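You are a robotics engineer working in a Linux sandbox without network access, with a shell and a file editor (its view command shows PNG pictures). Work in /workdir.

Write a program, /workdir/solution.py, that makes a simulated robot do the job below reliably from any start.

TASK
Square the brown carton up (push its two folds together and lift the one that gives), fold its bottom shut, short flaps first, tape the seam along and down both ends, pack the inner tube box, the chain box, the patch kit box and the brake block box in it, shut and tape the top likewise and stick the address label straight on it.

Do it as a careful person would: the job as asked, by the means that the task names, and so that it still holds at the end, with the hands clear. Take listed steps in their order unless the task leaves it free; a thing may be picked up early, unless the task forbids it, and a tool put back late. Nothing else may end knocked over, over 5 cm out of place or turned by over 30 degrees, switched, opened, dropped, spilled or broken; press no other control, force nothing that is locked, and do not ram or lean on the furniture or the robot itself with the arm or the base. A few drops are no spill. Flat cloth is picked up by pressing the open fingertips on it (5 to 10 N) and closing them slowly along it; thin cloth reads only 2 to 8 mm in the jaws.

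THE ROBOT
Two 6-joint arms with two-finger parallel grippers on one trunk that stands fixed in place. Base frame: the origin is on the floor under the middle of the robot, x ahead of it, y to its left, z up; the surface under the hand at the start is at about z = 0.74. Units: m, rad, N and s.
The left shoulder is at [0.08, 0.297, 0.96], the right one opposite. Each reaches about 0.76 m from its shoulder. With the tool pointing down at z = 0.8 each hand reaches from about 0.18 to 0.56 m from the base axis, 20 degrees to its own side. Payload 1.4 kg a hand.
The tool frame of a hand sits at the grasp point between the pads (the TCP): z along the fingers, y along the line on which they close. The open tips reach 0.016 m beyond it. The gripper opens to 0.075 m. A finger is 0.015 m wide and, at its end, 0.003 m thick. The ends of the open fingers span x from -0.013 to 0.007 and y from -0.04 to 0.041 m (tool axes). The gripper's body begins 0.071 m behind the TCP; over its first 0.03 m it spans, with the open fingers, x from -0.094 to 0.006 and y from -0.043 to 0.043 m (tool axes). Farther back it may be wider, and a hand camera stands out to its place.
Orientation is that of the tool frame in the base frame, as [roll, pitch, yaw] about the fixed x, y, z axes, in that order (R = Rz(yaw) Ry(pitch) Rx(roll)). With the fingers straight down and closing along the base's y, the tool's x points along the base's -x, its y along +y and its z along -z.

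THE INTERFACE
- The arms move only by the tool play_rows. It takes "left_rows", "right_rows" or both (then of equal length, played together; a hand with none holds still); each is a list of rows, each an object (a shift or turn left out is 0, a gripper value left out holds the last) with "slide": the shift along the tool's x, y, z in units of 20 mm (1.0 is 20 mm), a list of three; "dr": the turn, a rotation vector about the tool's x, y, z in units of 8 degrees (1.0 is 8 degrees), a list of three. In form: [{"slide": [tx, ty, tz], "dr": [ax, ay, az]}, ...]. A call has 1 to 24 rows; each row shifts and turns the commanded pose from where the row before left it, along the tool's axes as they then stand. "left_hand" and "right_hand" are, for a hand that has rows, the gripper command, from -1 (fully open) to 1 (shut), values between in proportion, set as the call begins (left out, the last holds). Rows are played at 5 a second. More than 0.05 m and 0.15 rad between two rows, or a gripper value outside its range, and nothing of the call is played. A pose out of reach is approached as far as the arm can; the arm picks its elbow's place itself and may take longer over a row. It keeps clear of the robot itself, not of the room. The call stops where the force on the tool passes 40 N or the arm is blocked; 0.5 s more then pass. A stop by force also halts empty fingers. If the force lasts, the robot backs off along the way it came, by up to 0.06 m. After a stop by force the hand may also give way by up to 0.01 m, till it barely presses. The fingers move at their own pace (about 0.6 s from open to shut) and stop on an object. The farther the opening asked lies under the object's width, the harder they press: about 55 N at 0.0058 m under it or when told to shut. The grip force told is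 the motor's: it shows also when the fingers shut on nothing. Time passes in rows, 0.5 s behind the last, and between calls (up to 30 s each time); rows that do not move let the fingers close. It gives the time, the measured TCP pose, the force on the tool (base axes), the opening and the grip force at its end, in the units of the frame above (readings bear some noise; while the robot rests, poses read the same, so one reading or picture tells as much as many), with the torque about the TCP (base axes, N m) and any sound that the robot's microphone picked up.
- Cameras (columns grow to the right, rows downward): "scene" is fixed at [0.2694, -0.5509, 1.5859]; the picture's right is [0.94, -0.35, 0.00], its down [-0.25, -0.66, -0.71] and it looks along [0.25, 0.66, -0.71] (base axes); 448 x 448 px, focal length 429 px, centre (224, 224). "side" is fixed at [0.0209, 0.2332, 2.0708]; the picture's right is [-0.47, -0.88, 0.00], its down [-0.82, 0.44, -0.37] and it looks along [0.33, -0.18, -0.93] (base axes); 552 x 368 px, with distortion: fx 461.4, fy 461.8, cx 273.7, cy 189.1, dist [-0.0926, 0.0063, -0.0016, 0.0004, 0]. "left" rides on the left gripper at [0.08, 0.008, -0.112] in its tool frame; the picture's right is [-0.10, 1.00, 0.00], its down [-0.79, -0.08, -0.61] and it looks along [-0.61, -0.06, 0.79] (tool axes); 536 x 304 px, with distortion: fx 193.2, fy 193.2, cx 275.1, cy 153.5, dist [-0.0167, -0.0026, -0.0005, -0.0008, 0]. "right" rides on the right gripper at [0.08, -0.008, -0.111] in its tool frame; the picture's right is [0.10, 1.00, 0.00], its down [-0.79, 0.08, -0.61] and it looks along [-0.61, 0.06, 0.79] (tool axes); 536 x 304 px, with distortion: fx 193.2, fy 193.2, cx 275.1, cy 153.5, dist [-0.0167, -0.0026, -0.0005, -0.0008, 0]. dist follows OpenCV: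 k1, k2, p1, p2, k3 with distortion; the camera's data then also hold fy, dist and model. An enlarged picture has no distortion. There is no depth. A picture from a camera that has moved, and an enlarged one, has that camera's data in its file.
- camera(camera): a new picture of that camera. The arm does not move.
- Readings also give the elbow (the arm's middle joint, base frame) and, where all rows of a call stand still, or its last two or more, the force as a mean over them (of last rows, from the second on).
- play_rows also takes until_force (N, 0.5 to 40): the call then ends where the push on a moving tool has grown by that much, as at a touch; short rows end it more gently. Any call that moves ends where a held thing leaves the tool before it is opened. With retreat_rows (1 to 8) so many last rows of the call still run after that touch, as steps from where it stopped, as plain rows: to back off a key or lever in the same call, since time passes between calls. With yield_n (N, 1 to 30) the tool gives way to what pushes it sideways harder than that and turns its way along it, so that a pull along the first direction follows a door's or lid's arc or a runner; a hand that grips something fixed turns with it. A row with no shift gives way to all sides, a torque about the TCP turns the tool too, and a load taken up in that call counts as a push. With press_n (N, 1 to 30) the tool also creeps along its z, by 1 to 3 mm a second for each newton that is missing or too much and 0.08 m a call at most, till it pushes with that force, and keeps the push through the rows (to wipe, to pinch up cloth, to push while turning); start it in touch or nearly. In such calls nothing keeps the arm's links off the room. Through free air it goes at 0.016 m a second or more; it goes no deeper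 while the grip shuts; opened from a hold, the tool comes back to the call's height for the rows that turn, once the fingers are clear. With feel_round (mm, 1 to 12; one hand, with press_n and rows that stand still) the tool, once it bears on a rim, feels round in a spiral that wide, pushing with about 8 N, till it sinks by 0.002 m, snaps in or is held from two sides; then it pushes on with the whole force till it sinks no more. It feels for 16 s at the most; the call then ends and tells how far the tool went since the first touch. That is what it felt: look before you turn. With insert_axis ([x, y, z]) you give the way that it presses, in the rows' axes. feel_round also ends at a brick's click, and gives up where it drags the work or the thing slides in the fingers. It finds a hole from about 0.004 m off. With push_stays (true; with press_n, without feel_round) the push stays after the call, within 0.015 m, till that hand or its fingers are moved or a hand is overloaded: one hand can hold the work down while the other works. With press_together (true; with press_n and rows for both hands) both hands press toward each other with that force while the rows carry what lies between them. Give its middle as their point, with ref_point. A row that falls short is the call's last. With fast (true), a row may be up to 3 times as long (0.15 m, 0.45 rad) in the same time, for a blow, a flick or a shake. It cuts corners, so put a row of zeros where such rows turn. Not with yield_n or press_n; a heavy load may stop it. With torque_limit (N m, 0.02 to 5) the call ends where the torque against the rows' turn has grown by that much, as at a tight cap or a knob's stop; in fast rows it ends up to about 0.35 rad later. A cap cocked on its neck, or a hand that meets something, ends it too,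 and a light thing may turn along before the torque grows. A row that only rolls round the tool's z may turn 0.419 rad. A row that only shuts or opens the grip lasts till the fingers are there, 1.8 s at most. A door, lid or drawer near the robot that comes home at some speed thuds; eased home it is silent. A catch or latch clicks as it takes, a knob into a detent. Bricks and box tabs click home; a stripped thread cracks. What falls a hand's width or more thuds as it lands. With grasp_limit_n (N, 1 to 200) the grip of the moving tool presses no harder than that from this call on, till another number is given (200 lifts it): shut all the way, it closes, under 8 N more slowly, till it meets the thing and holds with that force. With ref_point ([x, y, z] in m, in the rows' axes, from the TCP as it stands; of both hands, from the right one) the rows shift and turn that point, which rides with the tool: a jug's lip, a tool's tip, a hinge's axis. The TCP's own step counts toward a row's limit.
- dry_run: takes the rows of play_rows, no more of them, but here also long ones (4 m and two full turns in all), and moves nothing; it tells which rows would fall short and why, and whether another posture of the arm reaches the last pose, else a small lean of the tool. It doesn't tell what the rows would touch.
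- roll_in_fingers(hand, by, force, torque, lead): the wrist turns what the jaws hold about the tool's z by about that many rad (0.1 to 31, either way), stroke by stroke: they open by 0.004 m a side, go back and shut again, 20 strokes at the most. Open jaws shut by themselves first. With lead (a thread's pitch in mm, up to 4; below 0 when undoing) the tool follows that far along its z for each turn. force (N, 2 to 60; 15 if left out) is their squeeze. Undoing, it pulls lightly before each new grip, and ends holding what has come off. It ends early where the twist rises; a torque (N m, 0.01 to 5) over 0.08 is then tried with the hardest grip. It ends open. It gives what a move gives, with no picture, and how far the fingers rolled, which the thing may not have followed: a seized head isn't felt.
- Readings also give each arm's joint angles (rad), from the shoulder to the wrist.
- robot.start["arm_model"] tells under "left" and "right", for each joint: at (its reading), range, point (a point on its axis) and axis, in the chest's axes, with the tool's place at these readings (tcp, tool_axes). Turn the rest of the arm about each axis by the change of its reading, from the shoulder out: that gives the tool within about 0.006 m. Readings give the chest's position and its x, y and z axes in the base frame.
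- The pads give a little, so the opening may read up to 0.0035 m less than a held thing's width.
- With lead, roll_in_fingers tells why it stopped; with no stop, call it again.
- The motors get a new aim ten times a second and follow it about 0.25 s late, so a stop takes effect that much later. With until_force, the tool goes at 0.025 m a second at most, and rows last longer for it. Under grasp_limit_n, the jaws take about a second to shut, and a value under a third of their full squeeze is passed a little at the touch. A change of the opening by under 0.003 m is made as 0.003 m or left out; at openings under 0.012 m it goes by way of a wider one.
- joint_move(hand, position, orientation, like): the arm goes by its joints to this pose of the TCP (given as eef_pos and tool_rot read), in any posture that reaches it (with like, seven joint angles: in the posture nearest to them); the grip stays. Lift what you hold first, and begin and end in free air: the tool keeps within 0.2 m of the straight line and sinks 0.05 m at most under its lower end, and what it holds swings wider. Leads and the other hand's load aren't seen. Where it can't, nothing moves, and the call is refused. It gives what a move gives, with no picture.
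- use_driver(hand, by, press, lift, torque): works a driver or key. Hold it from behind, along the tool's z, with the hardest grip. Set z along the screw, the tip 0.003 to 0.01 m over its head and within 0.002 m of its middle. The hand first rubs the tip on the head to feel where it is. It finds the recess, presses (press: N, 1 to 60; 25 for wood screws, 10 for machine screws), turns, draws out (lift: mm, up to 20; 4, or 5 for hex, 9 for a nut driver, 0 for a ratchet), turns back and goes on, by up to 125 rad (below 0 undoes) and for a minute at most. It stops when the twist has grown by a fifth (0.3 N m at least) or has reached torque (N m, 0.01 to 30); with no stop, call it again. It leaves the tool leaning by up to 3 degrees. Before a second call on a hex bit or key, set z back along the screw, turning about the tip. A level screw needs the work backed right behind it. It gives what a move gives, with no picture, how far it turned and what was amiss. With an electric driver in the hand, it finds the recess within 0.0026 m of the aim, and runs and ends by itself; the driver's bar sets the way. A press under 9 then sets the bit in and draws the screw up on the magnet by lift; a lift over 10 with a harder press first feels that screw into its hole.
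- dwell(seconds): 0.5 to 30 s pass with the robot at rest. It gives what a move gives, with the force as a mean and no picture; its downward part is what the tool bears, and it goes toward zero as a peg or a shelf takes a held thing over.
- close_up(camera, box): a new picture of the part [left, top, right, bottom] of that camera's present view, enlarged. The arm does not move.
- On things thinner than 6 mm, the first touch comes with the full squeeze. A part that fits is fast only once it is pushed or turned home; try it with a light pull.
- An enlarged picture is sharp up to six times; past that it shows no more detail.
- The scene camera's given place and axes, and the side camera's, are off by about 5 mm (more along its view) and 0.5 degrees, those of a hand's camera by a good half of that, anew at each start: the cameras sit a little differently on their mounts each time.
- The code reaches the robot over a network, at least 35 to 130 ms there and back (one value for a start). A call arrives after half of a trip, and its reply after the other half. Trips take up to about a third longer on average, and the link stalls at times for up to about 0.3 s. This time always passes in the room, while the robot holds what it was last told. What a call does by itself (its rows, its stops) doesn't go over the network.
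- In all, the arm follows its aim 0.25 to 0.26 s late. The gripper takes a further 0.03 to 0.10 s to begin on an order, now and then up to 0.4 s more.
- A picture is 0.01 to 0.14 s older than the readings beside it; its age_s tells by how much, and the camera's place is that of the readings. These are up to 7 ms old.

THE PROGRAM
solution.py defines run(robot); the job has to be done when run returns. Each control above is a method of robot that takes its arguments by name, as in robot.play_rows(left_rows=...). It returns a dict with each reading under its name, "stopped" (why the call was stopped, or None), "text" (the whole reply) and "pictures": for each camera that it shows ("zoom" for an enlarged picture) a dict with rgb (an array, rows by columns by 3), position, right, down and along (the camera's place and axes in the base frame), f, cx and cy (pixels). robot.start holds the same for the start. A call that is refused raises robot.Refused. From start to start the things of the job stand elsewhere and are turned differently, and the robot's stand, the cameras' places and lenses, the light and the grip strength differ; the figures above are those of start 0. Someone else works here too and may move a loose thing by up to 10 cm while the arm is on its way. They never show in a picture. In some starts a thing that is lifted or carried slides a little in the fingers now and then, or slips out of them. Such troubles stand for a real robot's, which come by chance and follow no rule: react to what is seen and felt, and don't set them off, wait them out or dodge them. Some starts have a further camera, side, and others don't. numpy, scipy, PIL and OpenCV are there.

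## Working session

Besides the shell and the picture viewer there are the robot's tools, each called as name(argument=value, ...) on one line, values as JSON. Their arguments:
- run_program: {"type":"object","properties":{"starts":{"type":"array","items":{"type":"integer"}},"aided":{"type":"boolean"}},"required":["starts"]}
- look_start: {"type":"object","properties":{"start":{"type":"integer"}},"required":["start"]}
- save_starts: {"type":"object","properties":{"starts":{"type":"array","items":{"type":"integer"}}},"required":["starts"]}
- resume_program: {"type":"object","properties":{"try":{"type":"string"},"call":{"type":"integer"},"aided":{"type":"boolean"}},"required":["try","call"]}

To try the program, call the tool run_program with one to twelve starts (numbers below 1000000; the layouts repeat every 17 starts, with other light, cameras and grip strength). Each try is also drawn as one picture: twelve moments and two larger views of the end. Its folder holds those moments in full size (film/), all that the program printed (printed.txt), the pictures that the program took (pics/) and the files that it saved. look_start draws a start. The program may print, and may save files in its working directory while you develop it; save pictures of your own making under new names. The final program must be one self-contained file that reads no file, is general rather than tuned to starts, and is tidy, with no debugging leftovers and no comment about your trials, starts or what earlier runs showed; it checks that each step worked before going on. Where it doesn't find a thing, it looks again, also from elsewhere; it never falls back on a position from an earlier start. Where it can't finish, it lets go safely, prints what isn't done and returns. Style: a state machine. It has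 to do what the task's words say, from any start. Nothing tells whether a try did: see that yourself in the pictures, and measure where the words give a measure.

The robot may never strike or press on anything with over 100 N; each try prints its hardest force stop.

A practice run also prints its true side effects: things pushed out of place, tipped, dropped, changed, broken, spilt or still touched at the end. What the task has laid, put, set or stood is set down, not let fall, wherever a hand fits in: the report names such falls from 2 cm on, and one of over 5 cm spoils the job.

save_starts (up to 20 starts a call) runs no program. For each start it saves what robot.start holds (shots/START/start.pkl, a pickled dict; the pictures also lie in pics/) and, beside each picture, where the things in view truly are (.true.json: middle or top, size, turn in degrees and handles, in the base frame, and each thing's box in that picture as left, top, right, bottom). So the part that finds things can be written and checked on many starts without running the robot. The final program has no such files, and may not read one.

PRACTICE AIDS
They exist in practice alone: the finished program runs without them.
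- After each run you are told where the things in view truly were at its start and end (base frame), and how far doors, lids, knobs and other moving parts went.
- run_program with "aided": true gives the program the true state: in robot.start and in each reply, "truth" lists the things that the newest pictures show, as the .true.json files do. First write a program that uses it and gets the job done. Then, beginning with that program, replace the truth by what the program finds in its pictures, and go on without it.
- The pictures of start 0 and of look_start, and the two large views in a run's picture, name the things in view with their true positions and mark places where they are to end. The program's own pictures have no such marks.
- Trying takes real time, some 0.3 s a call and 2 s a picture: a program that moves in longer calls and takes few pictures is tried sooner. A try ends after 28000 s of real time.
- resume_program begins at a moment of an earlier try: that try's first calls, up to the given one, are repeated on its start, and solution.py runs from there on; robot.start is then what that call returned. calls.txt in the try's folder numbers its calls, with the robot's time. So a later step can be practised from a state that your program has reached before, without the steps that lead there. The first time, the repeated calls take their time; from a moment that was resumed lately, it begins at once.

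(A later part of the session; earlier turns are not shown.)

```bash
cd /workdir; cat src/35_holds.py src/40_motion.py
```

```text
# ---------------------------------------------------------------- holds and pushes
# Each plan gives the aims of one hand through one piece of work, and their cost.

FIRST_BEND = 65     # how far the first long flap is bent by the jaws, degrees
SEAM_SPOT = 0.07    # where the left hand holds the seam, from its middle


def jaws_along(closing, leans, side_leans=(0,)):
    """Tool frames that close along a level direction and lean about it, with a cost for tipping sideways."""
    lean, side_lean, flip = grid(leans, side_leans, (-1, 1))
    z = turn(np.cross(UP, closing), side_lean) @ turn(closing, lean) @ -UP
    return axes_from(z, np.cross(closing, z) * flip[:, None]), 0.1 * np.abs(side_lean)


def flat_frame(carton):
    """On the table under the middle of the wall that the carton lies on, with x toward the left fold."""
    lowest = min((carton.wall(side).centre for side in LONG_SIDES), key=lambda centre: centre[2])
    return Block(vec(*lowest[:2], TABLE), axes_from(UP, carton.along()), ZERO)


def opened(carton, corner):
    """The lying carton at another corner angle, with the wall that it lies on left in place."""
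    other = carton.changed(corner=corner)
    return other.changed(other.centre + flat_frame(carton).centre - flat_frame(other).centre).resting()


def tilted(carton, angle):
    """The flat carton lifted at its right fold as a whole."""
    fold = flat_frame(carton).centre + LENGTH / 2 * carton.along()
    tilt = turn(np.cross(UP, carton.along()), angle)
    return carton.changed(fold + tilt @ (carton.centre - fold), tilt @ carton.axes)


def fold_aim(arm, carton, spot, corner, squeeze, slide=0.0, off=(0.0, 0.0)):
    """Fingertips on this hand's fold of the carton as it opens to a corner angle and slides to the right."""
    rise = vec(-np.cos(corner * DEG), 0, np.sin(corner * DEG))
    left_fold, right_fold = vec(LENGTH / 2, 0, BOARD), vec(-LENGTH / 2, 0, BOARD) + WIDTH * rise
    push = squeeze * unit(left_fold - right_fold)
    if arm.side > 0:
        point, push, lean = left_fold + 0.004 * UP * (corner > 90), -push[0] * AHEAD, 52 if corner > 93 else 35
    else:
        point, lean = right_fold - (corner > 90) * (0.013 * rise + BOARD * np.cross(LEFT, rise)), 24
    inward = -arm.side * AHEAD
    point = point - slide * AHEAD - off[0] * inward + off[1] * UP + spot * LEFT
    axes = axes_from(inward * np.sin(lean * DEG) - UP * np.cos(lean * DEG), LEFT)
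    return placed(Aim(point, axes, touch_aims(point, inward, axes).at * vec(0, 1, 1), push), flat_frame(carton))


def fold_spot(world, arm, carton):
    """Where along its fold a hand has the most room to square the carton up, and the cost of it."""
    moments = (2, 0, 0, (0.012, 0)), (2, 20), (90, 3), (108, 2, 0.04)
    return min(((spot, way_cost(arm, [fold_aim(arm, carton, spot, *moment) for moment in moments], world.clutter(), 0)
                 + 300 * spot ** 2) for spot in np.linspace(-0.03, 0.03, 5)), key=lambda pair: pair[1])


def drag_plan(world, arm, point, poses, others=None):
    """Shut fingertips that come down on a point of the carton, draw it through its poses and lift off."""
    moments = [(poses[0], 0.03, 0), (poses[0], 0, 0)] + [(pose, 0, 5) for pose in poses]
    moments += [(poses[-1], 0, 0), (poses[-1], 0.05, 0)]
    return choose(arm, [Stage(carried(touch_aims(point + above * UP, -UP, STEEP, force), poses[0], pose),
                              world.clutter(), 2 * (1 + STEEP[:, 2, 2]), others)
                        for pose, above, force in moments], 0, rigid=True)


def tipping(carton, goal, tip):
    """The poses of a carton that is lifted a little, tipped about its long axis and set down at a goal."""
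    poses = [carton.toward(goal, part) for part in np.linspace(0, 1, 10)]
    poses = [pose.changed(axes=turn(pose.along(), tip * i / 9) @ pose.axes).resting(0.012) for i, pose in enumerate(poses)]
    return [carton] + poses + [poses[-1].resting(-0.002)]


def squeeze_plan(world, arm, poses):
    """Shut fingertips on a short wall, from before the touch through the carton's poses to after it.

    They hold best when they meet the wall at a slant, with the back of one finger toward it.
    """
    carton = poses[0]
    wall = carton.wall(carton.left_side() if arm.side > 0 else 2 - carton.left_side())
    inward = unit(carton.centre - wall.centre) @ carton.axes
    lean, toward, roll = grid((57, 60), np.arange(0, 360, 5), np.arange(0, 360, 5))
    axes = axes_from(inward, UP) @ turn(UP, toward) @ turn(LEFT, lean) @ turn(UP, roll)
    axes = axes[np.abs(axes[:, :, 0] @ inward + 0.05) < 0.2]
    balance = np.average([block.centre for block in carton.blocks()], 0,
                         [block.half.prod() for block in carton.blocks()])
    point = (wall.centre + BOARD / 2 * wall.axes[:, 0] + balance - 2 * carton.centre) @ carton.axes
    moments = [(carton, 0.025, 0), (carton, 0, 0)] + [(pose, 0, 8) for pose in poses]
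    moments += [(poses[-1], 0, 0), (poses[-1], 0.025, 0)]
    return choose(arm, [Stage(placed(touch_aims(point - gap * inward, inward, axes, force), pose), world.around())
                        for pose, gap, force in moments], 0, rigid=True)


def short_flap_plan(world, arm, carton, side, reach, others=None):
    """Shut fingertips that fold a short flap in and past level, keeping to their half of the carton."""
    end, out = carton.upper_end(), unit(carton.wall(side).centre - carton.centre)
    start, stages = carton.flaps[side, end], []
    angles = [start - 20, *(start + (90 - start) * vec(0, 0.11, 0.22, 0.33, 0.5, 0.67, 0.83, 1))]
    angles += [102, 112 if end == BOTTOM else 105, 102]
    for angle in angles:
        bent = carton.changed(flaps={(k, end): max(angle, carton.flaps[k, end]) for k in SHORT_SIDES})
        face = bent.flap(side, end).axes[:, 0]
        point = carton.hinge(side, end) + reach * (UP * np.cos(angle * DEG) - out * np.sin(angle * DEG))
        lean = np.arccos(np.clip(-ATTITUDES[:, :, 2] @ face, -1, 1)) / DEG
        axes = ATTITUDES[(lean < 70) & ((lean > 50) & (np.abs(ATTITUDES[:, :, 0] @ face) < 0.3) | (angle > 25))]
        blocks = world.around() + [bent.wall(k)._replace(margin=0.004) for k in range(4)]
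        blocks += [bent.flap(k, end)._replace(margin=-0.01 if k == side or bent.flaps[k, end] > 80 else 0.004)
                   for k in range(4)]
        blocks.append(Block(carton.centre - 0.2 * out, axes_from(UP, out), vec(0.2, 0.25, 0.6), 0.008))
        stages.append(Stage(touch_aims(point + BOARD / 2 * face, -face, axes, np.clip(angle - start, 0, 20) / 5),
                            blocks, 0.3 * (-axes[:, :, 2] @ face) * (angle < 60)))
    return choose(arm, stages[:-1] + [stages[-1]._replace(others=others)], 0)


def span_plan(world, arm, carton, away):
    """Open jaws that take the left short flap down and then hold both, clear of the long flap `away`."""
    side, end = carton.left_side(), carton.upper_end()
    out, stages = unit(carton.wall(side).centre - carton.centre), []
    axes, _ = jaws_along(out, np.arange(-50, 51, 5))
    for angle in (30, 50, 65, 80, 95):
        point = (carton.hinge(side, end) + 0.0725 * (UP * np.cos(angle * DEG) - out * np.sin(angle * DEG))
                 - 0.039 * out + BOARD / 2 * UP - 0.005 * carton.wall(away).axes[:, 0])
        blocks = world.around() + carton.blocks()[:4]
        blocks += [carton.flap(away, end, max(45 * (angle > 90), carton.flaps[away, end])), carton.flap(4 - away, end)]
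        stages.append(Stage(Aim(point, axes, touch_aims(point, -UP, axes).at * vec(1, 0, 1),
                                -UP * np.clip(angle - 60, 0, 30) / 6), blocks))
    return choose(arm, stages, OPEN, rigid=True)


def pinch_plan(world, arm, carton, side, angles, others=None, leave=0.05):
    """Jaws that come down over a long flap, bend it through some angles and draw off it again."""
    end = carton.upper_end()
    spot, lean, flip = grid(np.linspace(-0.096, 0.096, 7), np.arange(-80, 81, 5), (-1, 1))
    z = turn(AHEAD, lean) @ -UP
    axes, stages = axes_from(z, np.cross(AHEAD, z) * flip[:, None]), []
    for angle, back in [(angles[0], 0.05)] + [(angle, 0) for angle in angles] + [(angles[-1], leave)]:
        flap = carton.flap(side, end, angle)
        blocks = [block._replace(margin=-0.003) for block in carton.bent([side], angle).blocks()]
        stages.append(Stage(placed(Aim((0.018 + back) * UP + spot[:, None] * LEFT, axes), flap),
                            world.around() + blocks + [flap._replace(half=flap.half + back * AHEAD)], 0, others))
    return choose(arm, stages, 0.014, rigid=True)


def seam_plan(world, arm, carton, others, taping):
    """Jaws that bear on both long flaps across the seam and take them down; also their opening at each aim.

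    They keep clear of the other arm, first as it holds a flap and then as it comes taping.
    """
    end, lid = carton.upper_end(), carton.lid()
    start = min(carton.flaps[side, end] for side in LONG_SIDES) - 3
    axes, cost = jaws_along(lid.axes[:, 1], np.arange(-50, 51, 5), (-5, 0, 5))
    cost = cost + 2 * np.maximum(axes[:, 2, 2] + 0.87, 0)
    moments = [(start, 0.05, 0)] + [(start + (68 - start) * part, 0, 5 * part) for part in (0, 0.35, 0.7, 1)]
    stages, openings = [], []
    for angle, above, force in moments + [(80, 0, 5.5), (90, 0, 6)]:
        flaps = [carton.flap(side, end, max(angle, carton.flaps[side, end] - 3)) for side in LONG_SIDES]
        high, low = sorted((flap.centre + flap.axes @ vec(BOARD / 2, 0, 0.019) for flap in flaps), key=lambda p: -p[2])
        across = (low - high) @ lid.axes[:, 1]
        openings.append(min(OPEN, abs(across)))
        point = high + np.sign(across) * openings[-1] / 2 * lid.axes[:, 1] + SEAM_SPOT * lid.axes[:, 0] + above * UP
        push = -force * sum(flap.axes[:, 0] * (angle >= carton.flaps[side, end] - 3) for side, flap in zip(LONG_SIDES, flaps))
        stages.append(Stage(Aim(point, axes, touch_aims(point, -UP, axes).at * vec(1, 0, 1), push * vec(0.5, 0.5, 1)),
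                            world.around() + carton.blocks()[:4], cost, taping if angle == 90 else others if angle < 70 else None))
    aims, cost = choose(arm, stages, OPEN, rigid=True)
    return (aims, openings), cost


def second_bend_plan(world, arm, carton, side, others):
    """The second long flap bent as far as the first one leaves room for, and eased back."""
    start = carton.flaps[side, carton.upper_end()]
    return search([(angle, (68 - angle) / 2) for angle in (68, 63, 58)], lambda angle: pinch_plan(
        world, arm, carton, side, [*np.linspace(start, angle, 5), 0.55 * angle], others), 5)


def shutting_cost(world, left, right, carton, first):
    """The cost of all the holds that shut the upper end, with this long flap before the other."""
    side = carton.left_side()
    span, cost = span_plan(world, left, carton, first)
    spanning = swept(left, span[-1:], OPEN)
    hold, more = pinch_plan(world, right, carton.bent(SHORT_SIDES, 92), first, (0, 30, FIRST_BEND), spanning, 0)
    holding, half_shut = swept(right, hold[-1:], 0.022), carton.bent(SHORT_SIDES, 88).bent([first], FIRST_BEND)
    cost += more
    for plan in (lambda: second_bend_plan(world, left, half_shut, 4 - first, holding),
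                 lambda: seam_plan(world, left, half_shut.bent([4 - first], 30), holding, None),
                 lambda: short_flap_plan(world, left, carton, side, 0.062),
                 lambda: short_flap_plan(world, right, carton, 2 - side, 0.052, spanning)):
        cost += plan()[1] if cost < UNFIT else UNFIT
    return cost


def brace_plan(world, arm, lid, others):
    """Shut fingertips that press the carton to the table beside the seam."""
    index, along, across = grid(np.arange(len(STEEP)), (-0.06, -0.02, 0.02, 0.06), (-0.048, 0.048))
    point = lid.centre + np.c_[along, -across] @ lid.axes[:, :2].T
    cost = 3 * np.abs(along - 0.02) + 2 * (1 + STEEP[index, 2, 2])
    return choose(arm, [Stage(touch_aims(point + above * UP, -UP, STEEP[index], force), world.around(), cost, spheres)
                        for above, force, spheres in ((0.03, 0, None), (0, 13, others))], 0, rigid=True)


def gun_hold(lean, flipped):
    """A hold on the gun's handle, in the gun's frame; flipped, the hand camera looks over the roll."""
    along = -0.06 if flipped else 0.001 * lean - 0.082
    return Aim(vec(along, HANDLE[1], -0.002), turn(LEFT, -lean) @ DOWN @ turn(UP, 180 * flipped))


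def roller_aim(hold, lid, along, height, slope, ahead=0.0, up=0.0):
    """The gun's roller at a place in the seam's plane, with the gun sloping down to it from its handle."""
    axes = axes_from(LEFT, -vec(np.cos(slope * DEG), 0, np.sin(slope * DEG))) @ hold.axes
    return placed(Aim(vec(along, 0, height), axes, (ROLLER - hold.point) @ hold.axes, vec(ahead, 0, up)), lid)


# Places of the roller, as (along the seam, over the lid, slope of the gun, push along the seam, push upward).
WALL_RUN, WALL_DEPTH = LENGTH / 2 + BOARD + ROLLER_RADIUS, 0.045
TAPE_BEFORE = (-WALL_RUN - 0.02, -WALL_DEPTH, 79, 0, 0)
TAPE_UP = [(-WALL_RUN, -WALL_DEPTH, 79, 0, 0), (-WALL_RUN, -WALL_DEPTH, 79, 4, 0), (-WALL_RUN, -0.015, 79, 4, 0),
           (-WALL_RUN, -0.003, 79, 2.5, 0), (-0.122, 0.0085, 79, 2, -1.5), (-0.1135, 0.012, 79, 1, -4),
           (-0.015, 0.012, 92, 1, -4.5)]
TAPE_OFF = [(WALL_RUN + 0.012, -0.04, 42, 0, 0), (WALL_RUN + 0.045, -0.02, 56, 0, 0), (WALL_RUN + 0.05, 0.045, 60, 0, 0)]


def tape_along(slope):
    return [(0.03, 0.012, 70, 1, -4.5), (0.06, 0.012, 45, 1, -4.5), (0.085, 0.012, slope, 0.5, -4)]


def tape_down(slope):
    return [(0.108, 0.012, slope, 0.5, -4), (0.122, 0.0085, slope, 0, -1), (WALL_RUN, -0.003, slope, 0, 0),
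            (WALL_RUN, -0.005, slope, -4, 0), (WALL_RUN, 0.004 - WALL_DEPTH, slope + 6, -4, -0.5),
            (WALL_RUN, 0.004 - WALL_DEPTH, slope + 6, 0, 0)]


def with_gun(arm, hold):
    loaded = copy(arm)
    loaded.load(hold, GUN_SPHERES, GUN_WEIGHT, ROLL)
    loaded.opening = 0.02
    return loaded


def taping_plan(world, left, right, lid, holds):
    """A hold on the gun and its slope at the far wall, low enough for the left arm to reach over it."""
    options, blocks = [], world.around()
    for hold in holds:
        loaded = with_gun(right, hold)
        start = way_cost(loaded, [roller_aim(hold, lid, *place) for place in [TAPE_BEFORE] + TAPE_UP], blocks)
        for slope in range(0, 36, 5) if start < UNFIT else (20,):
            way = [roller_aim(hold, lid, *place) for place in tape_along(slope) + tape_down(slope) + TAPE_OFF]
            options.append(((hold, slope, swept(loaded, way[3:8:2])), start + way_cost(loaded, way, blocks) + 0.02 * slope))
    return search(options, lambda option: (option[:2], brace_plan(world, left, lid, option[2])[1]), 2.5)


TAPING_HOLDS = [gun_hold(lean, True) for lean in range(-12, 13, 3)]


def box_holds(half):
    """Holds on a box, in its own frame, with the camera on either side."""
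    lean, along, about = grid(np.arange(-40, 41, 4), np.linspace(-1, 1, 5) * (half[0] / 3 + 0.002), (0, 180))
    return Aim(np.outer(along, AHEAD) + (half[2] - 0.017) * UP, turn(UP, about) @ turn(LEFT, lean) @ DOWN, TIP)


def jaws_for(box):
    return min(OPEN, 2 * box.half[1] + 0.024)


def hold_costs(arm, box, blocks):
    """The cost of each hold on a box that lies on the table."""
    holds = box_holds(box.half)
    return 40 * np.abs(holds.point[:, 0]) + np.max([posture_costs(
        arm, Stage(shifted(placed(holds, box), above * UP), blocks), jaws_for(box))[1] for above in (0, 0.05)], 0)


def way_in(arm, laid, floor):
    """Aims that bring a held box from over the standing flaps down to where it is laid."""
    def at_height(height):
        return shifted(laid, (TABLE + height - laid.point[..., 2:]) * UP)

    return [shifted(at_height(0.225), 0.05 * arm.side * floor.axes[:, 0]), at_height(0.15), shifted(laid, 0.015 * UP), laid]


def slot_costs(world, arm, carton, name):
    """For each hold on a box, the cost of laying it in its place in the carton."""
    holds, names = box_holds(SLOTS[name].half), list(SLOTS)
    about = turn(UP, 180 * (holds.axes[:, 0, 0] * arm.side < 0))
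    laid = placed(Aim(SLOTS[name].centre + dot(about, holds.point[:, None]), about @ holds.axes, TIP), carton.floor())
    blocks = world.fixtures() + carton.blocks() + [moved(SLOTS[k], ORIGIN, carton.floor()) for k in names[:names.index(name)]]
    return 2 * np.max([posture_costs(arm, Stage(aims, blocks), 2 * SLOTS[name].half[1] + 0.008)[1]
                       for aims in way_in(arm, laid, carton.floor())], 0)


def pack_plan(world, arms, name):
    """The arm and the hold to take a box with; and a better place on the table, if it cannot go straight in.

    Between the standing flaps a hand fits only when it leans, so each hand packs the far half of the carton.
    """
    box, packer = world.boxes[name], arms[int(SLOTS[name].centre[0] > 0)]
    blocks = [block for block in world.everything() if block.centre is not box.centre]
    inside, here = slot_costs(world, packer, world.carton, name), {arm: hold_costs(arm, box, blocks) for arm in arms}
    options = [(packer, None, here[packer] + inside)]
    for x, y, course in zip(*grid(np.arange(0.24, 0.5, 0.04), np.arange(0.08, 0.34, 0.04), range(0, 180, 30))):
        pose = box._replace(centre=vec(x, y, box.centre[2]), axes=turn(UP, course))
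        if options[0][2].min() > 10 and x > world.table_edge() + 0.06 and clearance(corners_of(pose), 0, blocks[1:]) > 0.02:
            after = 6 + np.min(hold_costs(packer, pose, blocks) + inside)
            options += [(arm, way_round, after + here[arm] + hold_costs(arm, way_round, blocks))
                        for arm in arms if after + here[arm].min() < min(option[2].min() for option in options)
                        for way_round in (pose, pose._replace(axes=turn(UP, course + 180)))]
    arm, place, costs = min(options, key=lambda option: option[2].min())
    return (arm, pick(box_holds(box.half), costs.argmin()), place), costs.min()


# ---------------------------------------------------------------- motion

def shifted(aim, shift, force=ZERO):
    return aim._replace(point=aim.point + shift, force=force)


def blend(a, b, part):
    """The aim that lies this part of the way from a to b, with b's tool point going straight."""
    start = a.point + a.axes @ (b.at - a.at)
    return Aim(start + (b.point - start) * part, a.axes @ rotation(rotation_vector(a.axes.T @ b.axes) * part),
               b.at, a.force + (b.force - a.force) * part)


class Hands:
    """Turns aims in true coordinates into rows for the robot, and keeps track of the replies."""

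    def __init__(self, robot):
        self.robot = robot
        self.left, self.right = self.arms = Arm('left'), Arm('right')
        self.reply = None
        self.note(robot.start)
        for arm in self.arms:
            self.restart(arm)

    def other(self, arm):
        return self.right if arm is self.left else self.left

    def note(self, reply):
        self.reply = reply
        for arm in self.arms:
            axes = Rotation.from_euler('xyz', reply[arm.name + '_tool_rot']).as_matrix()
            arm.read = arm.joints(np.array(reply[arm.name + '_eef_pos']), axes)

    def width(self, arm):
        return self.reply[arm.name + '_gripper_width']

    @staticmethod
    def restart(arm):
        """Take the measured pose as the commanded one, as the robot does after a stop."""
        arm.sent = arm.wanted = arm.read
        arm.aim = arm.measured()
        arm.lead, arm.trim = np.zeros(6), np.zeros(6)

    @staticmethod
    def row(arm, aim):
        """The row that takes an arm on to the next aim."""
        wanted = arm.command_for(aim)
        arm.trim = arm.trim * np.exp(-np.abs(wanted + arm.trim - arm.wanted).max() / 0.5)
        wanted = wanted + arm.trim
        arm.lead = np.clip(arm.lead + 5 * (wanted - arm.wanted), -LEAD, LEAD)
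        sent = np.clip(wanted + arm.lead, LOWER + 0.01, UPPER - 0.01)
        old, new = arm.chain(arm.sent), arm.chain(sent)
        arm.aim, arm.wanted, arm.sent = aim, wanted, sent
        return {'slide': ((new.position - old.position) @ old.axes / 0.02).tolist(),
                'dr': (rotation_vector(old.axes.T @ new.axes) / (8 * DEG)).tolist()}

    def move(self, paths, step=0.025, grip=None, rest=0, **options):
        """Take the arms through their aims side by side, at most `step` metres a row."""
        grip = grip or {}
        paths = {arm: path if isinstance(path, list) else [path] for arm, path in paths.items()}
        paths = {**{arm: [arm.aim] for arm in grip}, **paths}
        ways = {arm: [arm.aim] for arm in paths}
        for i in range(max(map(len, paths.values()))):
            goals = {arm: path[min(i, len(path) - 1)] for arm, path in paths.items()}
            count = 1
            for arm, goal in goals.items():
                old = arm.chain(arm.command_for(ways[arm][-1]) if i else arm.sent)
                new = arm.chain(arm.command_for(goal) + (0 if i else arm.trim + arm.lead))
                angle = norm(rotation_vector(old.axes.T @ new.axes))
                count = max(count, int(np.ceil(max(norm(new.position - old.position) / step,
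                                                   angle / min(0.085, 7 * step)))))
            for arm, goal in goals.items():
                ways[arm] += [blend(ways[arm][-1], goal, k / count) for k in range(1, count + 1)]
        ways = {arm: way[1:] + way[-1:] * rest for arm, way in ways.items()}
        for arm, opening in grip.items():
            arm.opening = opening
            options[arm.name + '_hand'] = float(np.clip(1 - 2 * opening / OPEN, -1, 1))
        for first in range(0, max(map(len, ways.values())), 24):
            rows = {arm.name + '_rows': [self.row(arm, aim) for aim in way[first:first + 24]]
                    for arm, way in ways.items()}
            try:
                self.note(self.robot.play_rows(**rows, **options))
                fault = self.reply['stopped'] or ('out of reach' in self.reply['text'] and 'out of reach')
            except self.robot.Refused as refusal:
                fault = refusal
            if fault:
                for arm in ways:
                    self.restart(arm)
                raise Trouble(f'a move was cut short: {fault}')

    def settle(self, *arms, within=0.0015, tries=3):
        """Trim away what friction has left between the aim and the tool, except along its push."""
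        for _ in range(tries):
            unsettled = []
            for arm in arms:
                q = arm.solve(arm.aim)
                levers = arm.levers(q, arm.aim.at)
                error = q - arm.true_joints(arm.read) + SAG * (levers @ arm.aim.force + arm.load_torque(q))
                if arm.aim.force.any():
                    along = levers @ arm.aim.force
                    error -= along / STIFFNESS * (along @ error) / (along @ (along / STIFFNESS))
                if norm(error @ levers) > within or np.abs(error).max() > 10 * within:
                    arm.trim = arm.trim + 0.8 * np.clip(error, -0.04, 0.04)
                    unsettled.append(arm)
            if not unsettled:
                return
            self.move({arm: arm.aim for arm in unsettled})

    def grip(self, arm, opening, force=200):
        """Open or shut the jaws where they are, and give the width that they come to."""
        self.move({}, grip={arm: opening}, rest=3 if force == 200 else 7, grasp_limit_n=force)
        return self.width(arm)

    def feel_table(self, aims):
        """Set shut fingertips on the table; give, for each hand, by how much its height reads too great."""
        def lowest(aim):
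            return (aim.point + (TIP_CORNERS - aim.at) @ aim.axes.T)[:, 2].min() - TABLE

        aims = {arm: shifted(aim, -lowest(aim) * UP) for arm, aim in aims.items()}
        self.move({arm: [shifted(aim, 0.006 * UP), shifted(aim, -0.003 * UP, -3 * UP), shifted(aim, -0.002 * UP, -UP)]
                   for arm, aim in aims.items()}, step=0.008)
        heights = {arm: lowest(arm.measured()) for arm in aims}
        self.move({arm: shifted(aim, (heights[arm] + 0.004) * UP) for arm, aim in aims.items()})
        return heights

    def spheres_of_other(self, arm):
        other = self.other(arm)
        return sweep_of(other, other.true_joints(other.read), other.sent)

    def travel(self, arm, goal, blocks, opening=None):
        """Take one arm through free air to an aim; the jaws narrow before it sets out, or widen when it is there."""
        if opening is not None and opening < arm.opening:
            self.grip(arm, opening)
        q, path = arm.solve(arm.aim), []
        for stop in find_route(arm, q, arm.solve(goal), blocks, self.spheres_of_other(arm)):
            count = int(np.ceil(np.abs(stop - q).max() / 0.17 + 1e-9))
            path += [arm.aim_of(q + (stop - q) * k / count) for k in range(1, count + 1)]
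            q = stop
        self.move({arm: path[:-1] + [goal]}, step=0.04)
        if opening is not None and opening > arm.opening:
            self.grip(arm, opening)
```

```bash
cd /workdir; cat src/60_steps.py; cat exp/aid.py exp/drive.py tools/job.sh
```

```text
# ---------------------------------------------------------------- the job

class Job:
    """The state machine. Each state is a method that does one step, checks it, and gives the next state."""

    def __init__(self, robot):
        self.hands = Hands(robot)
        self.left, self.right = self.hands.arms
        self.world = World()
        self.eyes = Eyes(self.hands, self.world)
        self.gun_home = None        # where the gun lay, for as long as it is away from there
        self.taped = set()
        self.packed = []
        self.labelled = False
        self.first = None           # the long flap that is to be folded first

    # ---- shared moves

    def approach(self, thing, plan, find, opening):
        """Bring hands to the first of their planned aims; give the rest, fitted to a last look at the thing."""
        for _ in range(4):
            paths = plan(thing)
            for arm, path in paths.items():
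                self.hands.travel(arm, path[0], self.world.everything(), opening)
            self.hands.settle(*paths)
            before, thing = thing, find(*paths)
            if apart(before, thing) < 0.012:
                return [[carried(aim, before, thing) for aim in path] for path in paths.values()]
        raise Trouble('the thing does not stay where it was seen')

    def stand_back(self, *arms):
        """Take hands up and out of the way."""
        for arm in arms:
            self.hands.travel(arm, arm.aim_of(RAISED * vec(arm.side, 1, 1, 1, 1, 1)), self.world.everything())

    # ---- the gun

    def take_gun(self, plan):
        """Grip the gun by the hold that the plan gives for it, and give that hold."""
        def path(gun):
            aim = placed(plan(gun), gun)
            return {self.right: [shifted(aim, 0.07 * UP), aim]}

        way, = self.approach(self.world.gun, path, self.eyes.find_gun, 0.055)
        self.hands.move({self.right: way}, step=0.015)
        self.hands.settle(self.right)
        if not 0.017 < self.hands.grip(self.right, 0) < 0.027:
            raise Trouble('the jaws missed the handle of the gun')
        hold = carried(self.right.measured(), self.world.gun, ORIGIN)
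        self.right.load(hold, GUN_SPHERES, GUN_WEIGHT, ROLL)
        self.world.gun = None
        return hold

    def put_gun(self, hold, goal):
        aim = placed(hold, goal)
        self.hands.move({self.right: [shifted(aim, 0.025 * UP), shifted(aim, 0.008 * UP)]}, step=0.015)
        self.right.unload()
        self.hands.move({self.right: aim}, step=0.006)
        self.hands.grip(self.right, 0.055)
        self.hands.move({self.right: shifted(aim, 0.08 * UP)})
        self.world.gun = goal
        self.eyes.find_gun(self.right)

    def move_gun(self, goal_for):
        """Lift the gun a little and lay it down nearby."""
        def plan(gun):
            holds = [gun_hold(lean, False) for lean in (0, 10, 20, 30)]
            stages = [[Stage(placed(hold, pose), [TABLE_TOP] + self.world.fixtures()) for pose in (gun, goal_for(gun))]
                      for hold in holds]
            self.gun_home = self.gun_home if self.taped else gun
            return best_of([(hold, choose(self.right, run, 0.055, rigid=True)[1]) for hold, run in zip(holds, stages)],
                           'move the gun')

        hold = self.take_gun(plan)
        self.hands.move({self.right: shifted(self.right.aim, 0.025 * UP)}, step=0.012)
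        self.put_gun(hold, goal_for(self.gun_home))

    def lay_gun_ready(self):
        """Lay the gun clear of the carton and across the arm, so that it can be gripped the other way round."""
        def aside(gun):
            handle, roll = (gun.centre + gun.axes @ part for part in (HANDLE, ROLL))
            handle[1] = min(handle[1], max(roll[1] - 0.19, self.world.carton.corners()[:, 1].min() - 0.27))
            out = (handle - self.right.base) * vec(1, 1, 0)
            handle = handle - out + unit(out) * np.clip(norm(out), 0.36, 0.52)
            axes = turn(UP, bearing(out) + 82)
            return gun._replace(centre=handle - axes @ HANDLE, axes=axes)

        self.move_gun(aside)
        return self.square_up

    # ---- squaring up

    def slide_flat(self):
        """Slide the flat carton, if need be, to where both hands can get at its folds."""
        world, carton = self.world, self.world.carton
        options = []
        for ahead, left, part in zip(*grid(np.arange(-0.09, 0.11, 0.03), (0.02, 0, -0.025, -0.05, -0.075), (0, 0.5, 1))):
            pose = carton.changed(carton.centre + vec(ahead, left, 0),
                                  turn(UP, part * (90 - bearing(carton.along()))) @ carton.axes)
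            frame = flat_frame(pose)
            tube = pose.changed(frame.centre - 0.04 * frame.axes[:, 0], corner=90).resting()
            if world.has_room_for(pose) and world.has_room_for(tube):
                cost = sum(fold_spot(world, arm, pose)[1] for arm in self.hands.arms)
                options.append((pose, cost + 15 * apart(pose, carton) + 2 * (apart(pose, carton) > 0.003)))
        goal = best_of(options or [(carton, 0)], 'reach the folds')
        if apart(goal, carton) <= 0.003:
            return

        def plan(flat):
            return {arm: best_of([drag_plan(world, arm, flat.centre + 0.13 * arm.side * flat.along() + 0.005 * UP,
                                            [flat, goal])], 'slide the carton') for arm in self.hands.arms}

        self.hands.move(dict(zip(self.hands.arms, self.approach(carton, plan, self.eyes.find_carton, 0))), step=0.012)
        self.eyes.find_carton(*self.hands.arms, expected=[goal])

    def square_up(self):
        """Push the folds together, lift the one that gives, and take it on well past square, for it springs back."""
        hands, world, arms = self.hands, self.world, self.hands.arms
        self.slide_flat()
        spots, heights = {}, {}

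        def plan(flat):
            for arm in arms:
                spots[arm] = best_of([fold_spot(world, arm, flat)], 'reach the folds')
            return {arm: [fold_aim(arm, flat, spots[arm], flat.corner, 0, 0, (0.012, 0.03))] for arm in arms}

        def on_folds(*moments, using=arms):
            aims = {arm: [fold_aim(arm, carton, spots[arm], *moment) for moment in moments] for arm in using}
            return {arm: [shifted(aim, heights.get(arm, 0) * UP, aim.force) for aim in aims[arm]] for arm in using}

        self.approach(world.carton, plan, self.eyes.find_carton, 0)
        carton = world.carton
        heights.update(hands.feel_table({arm: path[0] for arm, path in on_folds((0, 0, 0, (0.012, 0))).items()}))
        felt, corner = dict(heights), carton.corner
        for left, right in FOLD_SEARCH:
            if corner > 7:
                break
            heights.update({self.left: felt[self.left] + left, self.right: felt[self.right] + right})
            hands.move(on_folds((corner, 0, 0, (0.006, 0.001)), (corner, 0, 0, (0.002, 0))), step=0.006)
            hands.settle(*arms, within=0.0007, tries=4)
            hands.move(on_folds((corner, 3), (corner, 19)), step=0.006)
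            hands.move(on_folds((14, 19)), step=0.004)
            corner = self.eyes.find_carton(*arms, expected=[opened(carton, 14), tilted(carton, 5)]).corner
            if corner <= 7:
                hands.move(on_folds((2, 19), (2, 0), (2, 0, 0, (0.008, 0.001))), step=0.008)
                carton = self.eyes.find_carton(*arms, expected=[carton])
                corner = carton.corner
        if corner <= 7:
            raise Trouble('neither fold gives')
        hands.move(on_folds(*[(angle, max(3, 190 / angle)) for angle in np.linspace(max(corner, 14), 90, 9)]), step=0.008)
        hands.move(on_folds((90, 0), (91, 0), (92, 1), (92, 1, 0.04), (95, 1, 0.04), (108, 2, 0.04)), step=0.01)
        hands.move(on_folds((108, 0, 0.04, (0.02, 0.015)), (108, 0, 0.04, (0.08, 0.07)), using=[self.left]), step=0.015)
        hands.move(on_folds((90, 0, 0.04, (0.15, 0.17)), using=[self.left]))
        hands.move(on_folds(*[(angle, 0, 0.04) for angle in (120, 130, 141, 130, 120, 110, 100, 91)],
                            (91, 0, 0.04, (0.05, 0)), (91, 0, 0.04, (0.08, 0)), using=[self.right]), step=0.008)
        square = opened(carton, 84)
        if self.eyes.find_carton(*arms, expected=[square.changed(square.centre - 0.035 * carton.along())]).corner < 70:
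            raise Trouble('the carton fell flat again')
        return self.stand_on_top

    # ---- turning the carton

    def carry(self, goal, tip=0):
        """Squeeze the carton between the fingertips, tip it about its long axis, and set it down at a goal."""
        hands, world = self.hands, self.world

        def plan(carton):
            return {arm: best_of([squeeze_plan(world, arm, tipping(carton, goal, tip))], 'turn the carton')
                    for arm in hands.arms}

        paths = dict(zip(hands.arms, self.approach(world.carton, plan, self.eyes.find_carton, 0)))
        hands.move({arm: path[:3] for arm, path in paths.items()}, step=0.005)
        hands.move({arm: path[3:-3] for arm, path in paths.items()}, step=0.01)
        hands.move({arm: path[-3:] for arm, path in paths.items()}, step=0.006)
        return self.eyes.find_carton(*hands.arms, expected=[tipping(world.carton, goal, tip)[-1].resting()])

    def places(self, carton):
        """Poses on the table that have room for this carton, each with a cost for lying far from the best."""
        poses = [carton.at(vec(x, y), course) for x, y, course in
                 zip(*grid(np.arange(0.28, 0.5, 0.02), np.arange(-0.18, -0.03, 0.02), (82, 86, 90)))]
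        return [(pose, 40 * norm(pose.centre[:2] - (0.395, -0.11)) + 0.15 * abs(pose.course() - 86))
                for pose in poses if self.world.has_room_for(pose, 0.02)]

    def stand_up(self, end):
        """Stand the lying carton with this end up, at a place where it can be shut and taped."""
        world, arms, carton = self.world, self.hands.arms, self.world.carton
        tip = 90 * np.sign(np.cross(end * carton.axes[:, 2], UP) @ carton.along())

        def rate(pose):
            cost = taping_plan(world, *arms, pose.lid(), TAPING_HOLDS)[1]
            cost += cost < UNFIT and min(shutting_cost(world, *arms, pose, first) for first in LONG_SIDES)
            return pose, cost + (cost < UNFIT and sum(squeeze_plan(world, arm, tipping(carton, pose, tip))[1] for arm in arms))

        standing = carton.changed(axes=turn(carton.along(), tip) @ carton.axes, corner=88).resting()
        if self.carry(best_of([search(self.places(standing), rate, 22)], 'shut the carton'), tip).upper_end() != end:
            raise Trouble('the carton did not stand up')

    def stand_on_top(self):
        self.stand_up(BOTTOM)
        return self.fold_short_flaps

    def turn_over(self):
        """Lay the carton on a wall, and from there stand it on its taped bottom."""
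        world, carton = self.world, self.world.carton

        def rate(option):
            return option, sum(squeeze_plan(world, arm, tipping(carton, *option))[1] for arm in self.hands.arms)

        if carton.upper_end():
            options = [((pose, tip), cost) for tip in (90, -90) for pose, cost in
                       self.places(carton.changed(axes=turn(carton.along(), tip) @ carton.axes).resting())]
            if self.carry(*best_of([search(options, rate, 4)], 'turn the carton')).upper_end():
                raise Trouble('the carton did not lie down')
        self.stand_up(TOP)
        return self.pack

    # ---- shutting an end

    def fold_short_flaps(self):
        """Fold both short flaps in at once, then let the left jaws hold both down."""
        hands, world, left, right = self.hands, self.world, self.left, self.right
        side, end = world.carton.left_side(), world.carton.upper_end()
        self.first = min(LONG_SIDES, key=lambda first: shutting_cost(world, left, right, world.carton, first))

        def plan(carton):
            spanning = swept(left, span_plan(world, left, carton, self.first)[0][-1:], OPEN)
            return {left: best_of([short_flap_plan(world, left, carton, side, 0.062)], 'fold a flap'),
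                    right: best_of([short_flap_plan(world, right, carton, 2 - side, 0.052, spanning)], 'fold a flap')}

        left_way, right_way = self.approach(world.carton, plan, self.eyes.find_carton, 0)
        hands.move({left: left_way, right: right_way}, step=0.008)
        hands.move({left: left_way[-3:3:-1]})
        carton = self.eyes.find_carton(left, right, expected=[world.carton.bent([side], 60).bent([2 - side], 102)])
        span = best_of([span_plan(world, left, carton, self.first)], 'hold the short flaps')
        hands.travel(left, span[0], world.everything(), OPEN)
        hands.settle(left)
        hands.move({left: span}, step=0.008)
        hands.move({right: shifted(right.aim, 0.03 * UP - 0.07 * right.aim.axes[:, 2])})
        carton = self.eyes.find_carton(left, right, expected=[carton.bent(SHORT_SIDES, 95)])
        if min(carton.flaps[k, end] for k in SHORT_SIDES) < 80:
            raise Trouble('a short flap sprang up')
        return self.fold_long_flaps

    def pinch(self, arm, plan):
        """Take a long flap between the jaws; give the aims that bend it and draw off it."""
        others = self.hands.spheres_of_other(arm)
        way, = self.approach(self.world.carton, lambda carton: {arm: best_of([plan(carton, others)], 'bend a flap')},
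                             self.eyes.find_carton, 0.034)
        self.hands.move({arm: way[:2]}, step=0.012)
        if self.hands.grip(arm, 0) < 0.0012:
            raise Trouble('the jaws missed a flap')
        return way[2:]

    def fold_long_flaps(self):
        """Bend the long flaps in, the first over the held short ones, and press both down across the seam."""
        hands, world, left, right = self.hands, self.world, self.left, self.right
        first, second, end = self.first, 4 - self.first, world.carton.upper_end()
        way = self.pinch(right, lambda carton, others: pinch_plan(
            world, right, carton, first, [*np.linspace(carton.flaps[first, end], 55, 5), FIRST_BEND], others, 0))
        hands.move({right: way[:-2]}, step=0.008)
        hands.move({left: shifted(left.aim, 0.1 * UP + 0.01 * world.carton.wall(second).axes[:, 0])})
        hands.move({right: way[-1]}, step=0.008)
        self.eyes.find_carton(left, expected=[world.carton.bent([first], FIRST_BEND).bent(SHORT_SIDES, 88)])
        way = self.pinch(left, lambda carton, others: second_bend_plan(world, left, carton, second, others))
        hands.move({left: way[:-1]}, step=0.008)
        hands.grip(left, 0.025)
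        hands.move({left: way[-1]})
        carton = self.eyes.find_carton(left, expected=[world.carton.bent([second], 30)])
        hold = TAPING_HOLDS[3]
        taping = swept(with_gun(right, hold), [roller_aim(hold, carton.lid(), *TAPE_UP[-1])])
        way, openings = best_of([seam_plan(world, left, carton, hands.spheres_of_other(left), taping)], 'hold the seam')
        hands.travel(left, way[0], world.everything(), OPEN)
        hands.settle(left)
        for i, (aim, opening) in enumerate(zip(way[1:], openings[1:])):
            if i == 4:
                hands.grip(right, 0.022)
                edge = LENGTH / 2 + (right.aim.point - carton.centre) @ carton.along()
                hands.move({right: shifted(right.aim, -(edge + 0.055) * carton.along())}, step=0.01)
            hands.move({left: aim}, step=0.008, grip={left: opening})
        carton = self.eyes.find_carton(left, right, expected=[carton.bent(range(4), 90)])
        if min(carton.flaps[k, end] for k in LONG_SIDES) < 82:
            raise Trouble('the long flaps did not go down')
        return self.tape

    def tape(self):
        """Roll the tape up one end wall, along the seam and down the other end wall, and tear it off."""
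        hands, world, left, right = self.hands, self.world, self.left, self.right
        ready = world.gun
        hold, _ = best_of([taping_plan(world, left, right, world.carton.lid(), TAPING_HOLDS)], 'tape the seam')
        hold = self.take_gun(lambda gun: hold)
        hands.move({right: shifted(right.aim, 0.08 * UP)}, step=0.015)
        _, slope = best_of([taping_plan(world, left, right, world.carton.lid(), [hold])], 'tape the seam')

        def roll(*places):
            return [roller_aim(hold, world.carton.lid(), *place) for place in places]

        hands.travel(right, *roll(TAPE_BEFORE), world.everything())
        hands.settle(right)
        self.eyes.find_carton(left, right)
        hands.move({right: roll(TAPE_BEFORE, *TAPE_UP)}, step=0.007)
        hands.move({left: [shifted(left.aim, ZERO), shifted(left.aim, 0.03 * UP + 0.05 * world.carton.along())]}, step=0.012)
        hands.travel(left, left.aim_of(RAISED), world.everything(), 0)
        self.eyes.find_carton(left, right)
        hands.move({right: roll(*tape_along(slope))}, step=0.008)
        self.eyes.find_carton(left, right)
        brace = best_of([brace_plan(world, left, world.carton.lid(), swept(right, roll(*tape_down(slope))))],
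                        'brace the carton')
        hands.travel(left, brace[0], world.everything())
        hands.settle(left)
        hands.move({left: [shifted(brace[1], ZERO), brace[1]]}, step=0.006)
        self.eyes.find_carton(left, right)
        hands.move({right: roll(*tape_down(slope))}, step=0.007)
        self.eyes.find_carton(left, right)
        hands.move({left: [shifted(brace[1], ZERO), brace[0]]}, step=0.01)
        hands.travel(left, left.aim_of(RAISED), world.everything())
        self.eyes.find_carton(left, right)
        hands.move({right: roll(*TAPE_OFF)}, step=0.015)
        self.taped.add(world.carton.upper_end())
        hands.travel(right, shifted(placed(hold, ready), 0.08 * UP), world.everything())
        self.put_gun(hold, ready)
        self.eyes.find_tape()
        return self.return_gun if TOP in self.taped else self.turn_over

    def return_gun(self):
        self.move_gun(lambda gun: self.gun_home)
        return self.stick_label

    # ---- packing

    def take_box(self, name):
        """Grip a box and lift it; give the arm, its hold, and the place on the table that it goes to, if any."""
        hands, world = self.hands, self.world
        arm = place = None

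        def plan(box):
            nonlocal arm, place
            arm, hold, place = best_of([pack_plan(world, hands.arms, name)], f'pack the {name}')
            self.stand_back(hands.other(arm))
            return {arm: [shifted(placed(hold, box), 0.05 * UP), placed(hold, box)]}

        way, = self.approach(world.boxes[name], plan, lambda *arms: self.eyes.find_box(name, *arms),
                             jaws_for(world.boxes[name]))
        hands.move({arm: way}, step=0.012)
        hands.settle(arm)
        box = world.boxes[name]
        if abs(hands.grip(arm, 0, BOX_GRIP) - 2 * box.half[1]) > 0.006:
            raise Trouble(f'the jaws missed the {name}')
        hold = carried(arm.measured(TIP), world.boxes.pop(name), ORIGIN)
        hold = hold._replace(point=hold.point * vec(1, 0, 1))
        arm.load(hold, np.c_[corners_of(ORIGIN._replace(half=box.half - 0.008)), np.full(8, 0.012)], BOX_WEIGHTS[name])
        hands.move({arm: shifted(arm.aim, 0.05 * UP)}, step=0.015)
        self.eyes.find_carton()
        return arm, hold, place

    def put_box(self, arm, way):
        """Take the held box along a way, let go of it, and come back the same way."""
        hands = self.hands
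        hands.move({arm: way[:-1]}, step=0.015)
        hands.settle(arm)
        self.eyes.find_carton()
        arm.unload()
        hands.move({arm: shifted(way[-1], ZERO, -UP)}, step=0.005)
        hands.grip(arm, hands.width(arm) + 0.011)
        hands.move({arm: way[-2::-1]}, step=0.015)

    def pack(self):
        """Lay the next box in the carton, or else where the hand that packs it can get at it."""
        hands, world = self.hands, self.world
        name = next(name for name in SLOTS if name not in self.packed)
        arm, hold, place = self.take_box(name)

        def into(carton):
            slot = SLOTS[name]._replace(axes=turn(UP, 180 * (hold.axes[0, 0] * arm.side < 0)))
            return way_in(arm, placed(placed(hold, slot), carton.floor()), carton.floor())

        if place:
            way = [shifted(placed(hold, place), above * UP) for above in (0.06, 0.015, 0)]
            hands.travel(arm, way[0], world.everything())
            self.put_box(arm, way)
            world.boxes[name] = place
            return self.pack
        way, = self.approach(world.carton, lambda carton: {arm: into(carton)}, self.eyes.find_carton, None)
        self.put_box(arm, way)
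        self.packed.append(name)
        self.eyes.find_box(name, arm)
        self.eyes.find_carton(arm)
        del world.boxes[name]
        return self.pack if len(self.packed) < len(SLOTS) else self.fold_short_flaps

    def stick_label(self):
        return None


FOLD_SEARCH = np.array([(0, 0), (0, 1.5), (0, -1.5), (1.5, 0), (1.5, 1.5), (0, 3), (1.5, -1.5), (0, -3)]) / 1000
BOX_GRIP = 15
RAISED = vec(5, -25, 80, 80, 0, 0) * DEG
BOX_WEIGHTS = dict(zip(SLOTS, (1.3, 2.5, 0.3, 0.5)))


# ---- dev: eyes from the truth, start 14
CAM = vec(.08, .008, -.112)
class Eyes:
    def __init__(s,hands,world): s.hands,s.world=hands,world
    def survey(s):
        H,W=s.hands,s.world; T=H.robot.truth
        CAL={'right':(vec(-.6,-.1,-.1,-1.2,2.1,-1.2)*DEG,vec(-.002,-.002,0)),'left':(vec(.6,.1,-.2,2.9,-1.3,-1.4)*DEG,vec(.014,.004,0))}
        for a in H.arms: a.offset,a.shift=CAL[a.name]; H.restart(a)
        import json,os; n=int(os.environ.get('LAY',14)); L=json.load(open('/workdir/exp/layouts.json'))[str(n%17)]
        if n!=14:
            rg=np.random.default_rng(n)
            for a in H.arms:
                a.offset=rg.normal(0,1,6)*vec(.8,.5,.6,3,1.6,3)*DEG; q=a.joints(vec(.4,.2*a.side,.85),DOWN); a.shift=ZERO; a.shift=a.chain(q).position-a.chain(q+a.offset).position; H.restart(a)
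        x,y,u=L['carton']; c=Carton(ZERO,turn(UP,u+90)@np.array([[0,0,1.],[1,0,0],[0,1,0]]),2).resting(); W.carton=c.changed(c.centre+vec(x,y,TABLE)-flat_frame(c).centre); s.find_carton()
        W.gun=Block(vec(*L['gun'][:2],.769),turn(UP,L['gun'][2]),GUN_HALF)
        for n,b in zip(SLOTS,L['boxes']): W.boxes[n]=Block(vec(*b[:2],TABLE+SLOTS[n].half[2]),turn(UP,b[2]),SLOTS[n].half)
        W.label=Block(vec(*L['label'][:2],.815),turn(UP,L['label'][2]+90),LABEL_HALF); W.feeder=moved(Block(FEEDER,LEVEL,FEEDER_HALF,.004),ORIGIN,W.label)
        W.table=Block(vec(L['edge']+.325,y-.09,.74),LEVEL,vec(.325,.6,0)); a,b,m=L['sign']; A=turn(UP,-np.arcsin((a-b)/.42)/DEG)@turn(LEFT,45)
        W.sign=Block(vec((a+b)/2,m,TABLE)+.15*A[:,2],A,vec(.005,.21,.15),.01); W.walls=[Block(vec(.4,y+.61,1),LEVEL,vec(1,.1,1),.03)]
        s.cams={k:{a:b for a,b in v.items()} for k,v in H.robot.start['pictures'].items()}
    def view(s,arm,X,direction,dist):
        cam=vec(.08,.008*arm.side,-.112); al=unit(vec(-.61,-.06*arm.side,.79)); B=s.world.everything()
        offs=np.array([unit(al+k*vec(-.79,0,-.61)+j*LEFT) for k in(-.3,0) for j in(-.4,0,.4)]); i,j=grid(np.arange(len(ATTITUDES)),np.arange(len(offs)))
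        A=ATTITUDES[i]; v=dot(A,offs[j][:,None,:]); ok=v@unit(direction)>.7
        P=best_of([choose(arm,[Stage(Aim(X,A[ok],cam+dist*offs[j][ok]),[b._replace(margin=b.margin+.015) for b in B],8*(1-v[ok]@unit(direction)),s.hands.spheres_of_other(arm))],None,True)],'look')
        s.hands.travel(arm,P[0],B)
    def find_carton(s,*arms,expected=()):
        W=s.world; e=expected[0] if len(expected) else W.carton
        W.carton=e if MOCK else true_carton(s.hands.robot.now,e)
        if not MOCK:
            log('#%d'%s.hands.robot.n,sys._getframe(1).f_code.co_name,cstr(W.carton),'off %.0f'%(1e3*apart(e,W.carton)))
            for a in s.hands.arms:
                if a.aim.force.any() or len(a.cargo): log('      ',astr(s.hands,a))
        return W.carton
    def find_tape(s):
        C=s.world.carton; X=C.centre+.11*C.along()+.02*UP; s.view(s.hands.left,X,-C.along()-.6*UP,.25); s.zoom('left',X,.25)
    def thing(s,name,old):
        t=s.hands.robot.now.get(name)
        if MOCK or not t: return old
        log('#%d'%s.hands.robot.n,name,t['centre'],t['yaw'],t['tilt'],'exp',old.centre,round(bearing(old.axes[:,0])))
        return old._replace(centre=vec(*t['centre']),axes=turn(UP,t['yaw']))
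    def find_gun(s,*arms): s.world.gun=s.thing('red tape gun',s.world.gun); return s.world.gun
    def find_box(s,name,*arms): b=s.world.boxes[name]=s.thing(name,s.world.boxes.get(name,ORIGIN)); return b
    def zoom(s,c,X,size):
        if not MOCK: s.robot=s.hands.robot; Dev.zoom(s,c,X,size); del s.robot


import sys
def save_job(J,state):
    if MOCK: return
    r=J.hands.robot; J.hands.robot=None
    d=dict(n=r.n,truth=r.truth,state=state,H=J.hands,W=J.world,E={k:v for k,v in J.eyes.__dict__.items() if k not in('hands','world')},J={k:v for k,v in J.__dict__.items() if k not in('hands','left','right','world','eyes')})
    pickle.dump(plain(d),open('state%d.pkl'%r.n,'wb')); J.hands.robot=r
def make_job(robot,path=None):
    if not path:
        J=Job(Spy(robot)); J.eyes.survey(); return J,'lay_gun_ready'
    d=load_state(path); J=Job.__new__(Job); J.__dict__.update(d['J']); J.hands,J.world=d['H'],d['W']; J.left,J.right=J.hands.arms; J.packed=list(J.packed)
    J.hands.robot=r=Spy(robot,d['n']); r.truth={**d['truth'],**r.truth}
    J.eyes=Eyes.__new__(Eyes); J.eyes.__dict__.update(d['E'],hands=J.hands,world=J.world)
    return J,d['state']
def drive(robot,path=None,until=None,count=99,state=None):
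    J,st=make_job(robot,path); state=getattr(J,state or st)
    if MOCK:
        Hands.width=lambda H,a:{'take_gun':.022,'pinch':.0026}.get(sys._getframe(2).f_code.co_name) or 2*getattr(sys._getframe(2).f_locals.get('box'),'half',ZERO)[1]
    while state and count:
        log('=== #%d %s t=%.0f cpu=%.0f'%(J.hands.robot.n,state.__name__,J.hands.reply['time_s'],time.process_time()),cstr(J.world.carton) if MOCK else ''); count-=1; WHY.clear()
        try: state=state()
        except Trouble as e:
            log('TROUBLE',e,'#%d'%J.hands.robot.n,[f.name+':%d'%f.lineno for f in traceback.extract_tb(e.__traceback__)[1:]],*(WHY[::max(1,len(WHY)//12)] if MOCK else WHY[-3:]),*[astr(J.hands,a) for a in J.hands.arms],sep='\n'); J.eyes.find_carton(); J.eyes.zoom('scene',J.world.carton.centre,.5); J.eyes.zoom('side',J.world.carton.centre,.5); break
        save_job(J,state and state.__name__)
        if state and state.__name__==until: break
    log('=== end #%d'%J.hands.robot.n)
    return J
#!/bin/bash
# tools/job.sh "python args of drive" [more files]
cd /workdir; A="$1"; shift; cat src/*.py exp/dev.py exp/why.py exp/aid.py exp/drive.py > solution.py; echo "def run(robot): drive(robot,$A)" >> solution.py; cat /dev/null "$@" >> solution.py; python3 -m py_compile solution.py
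```

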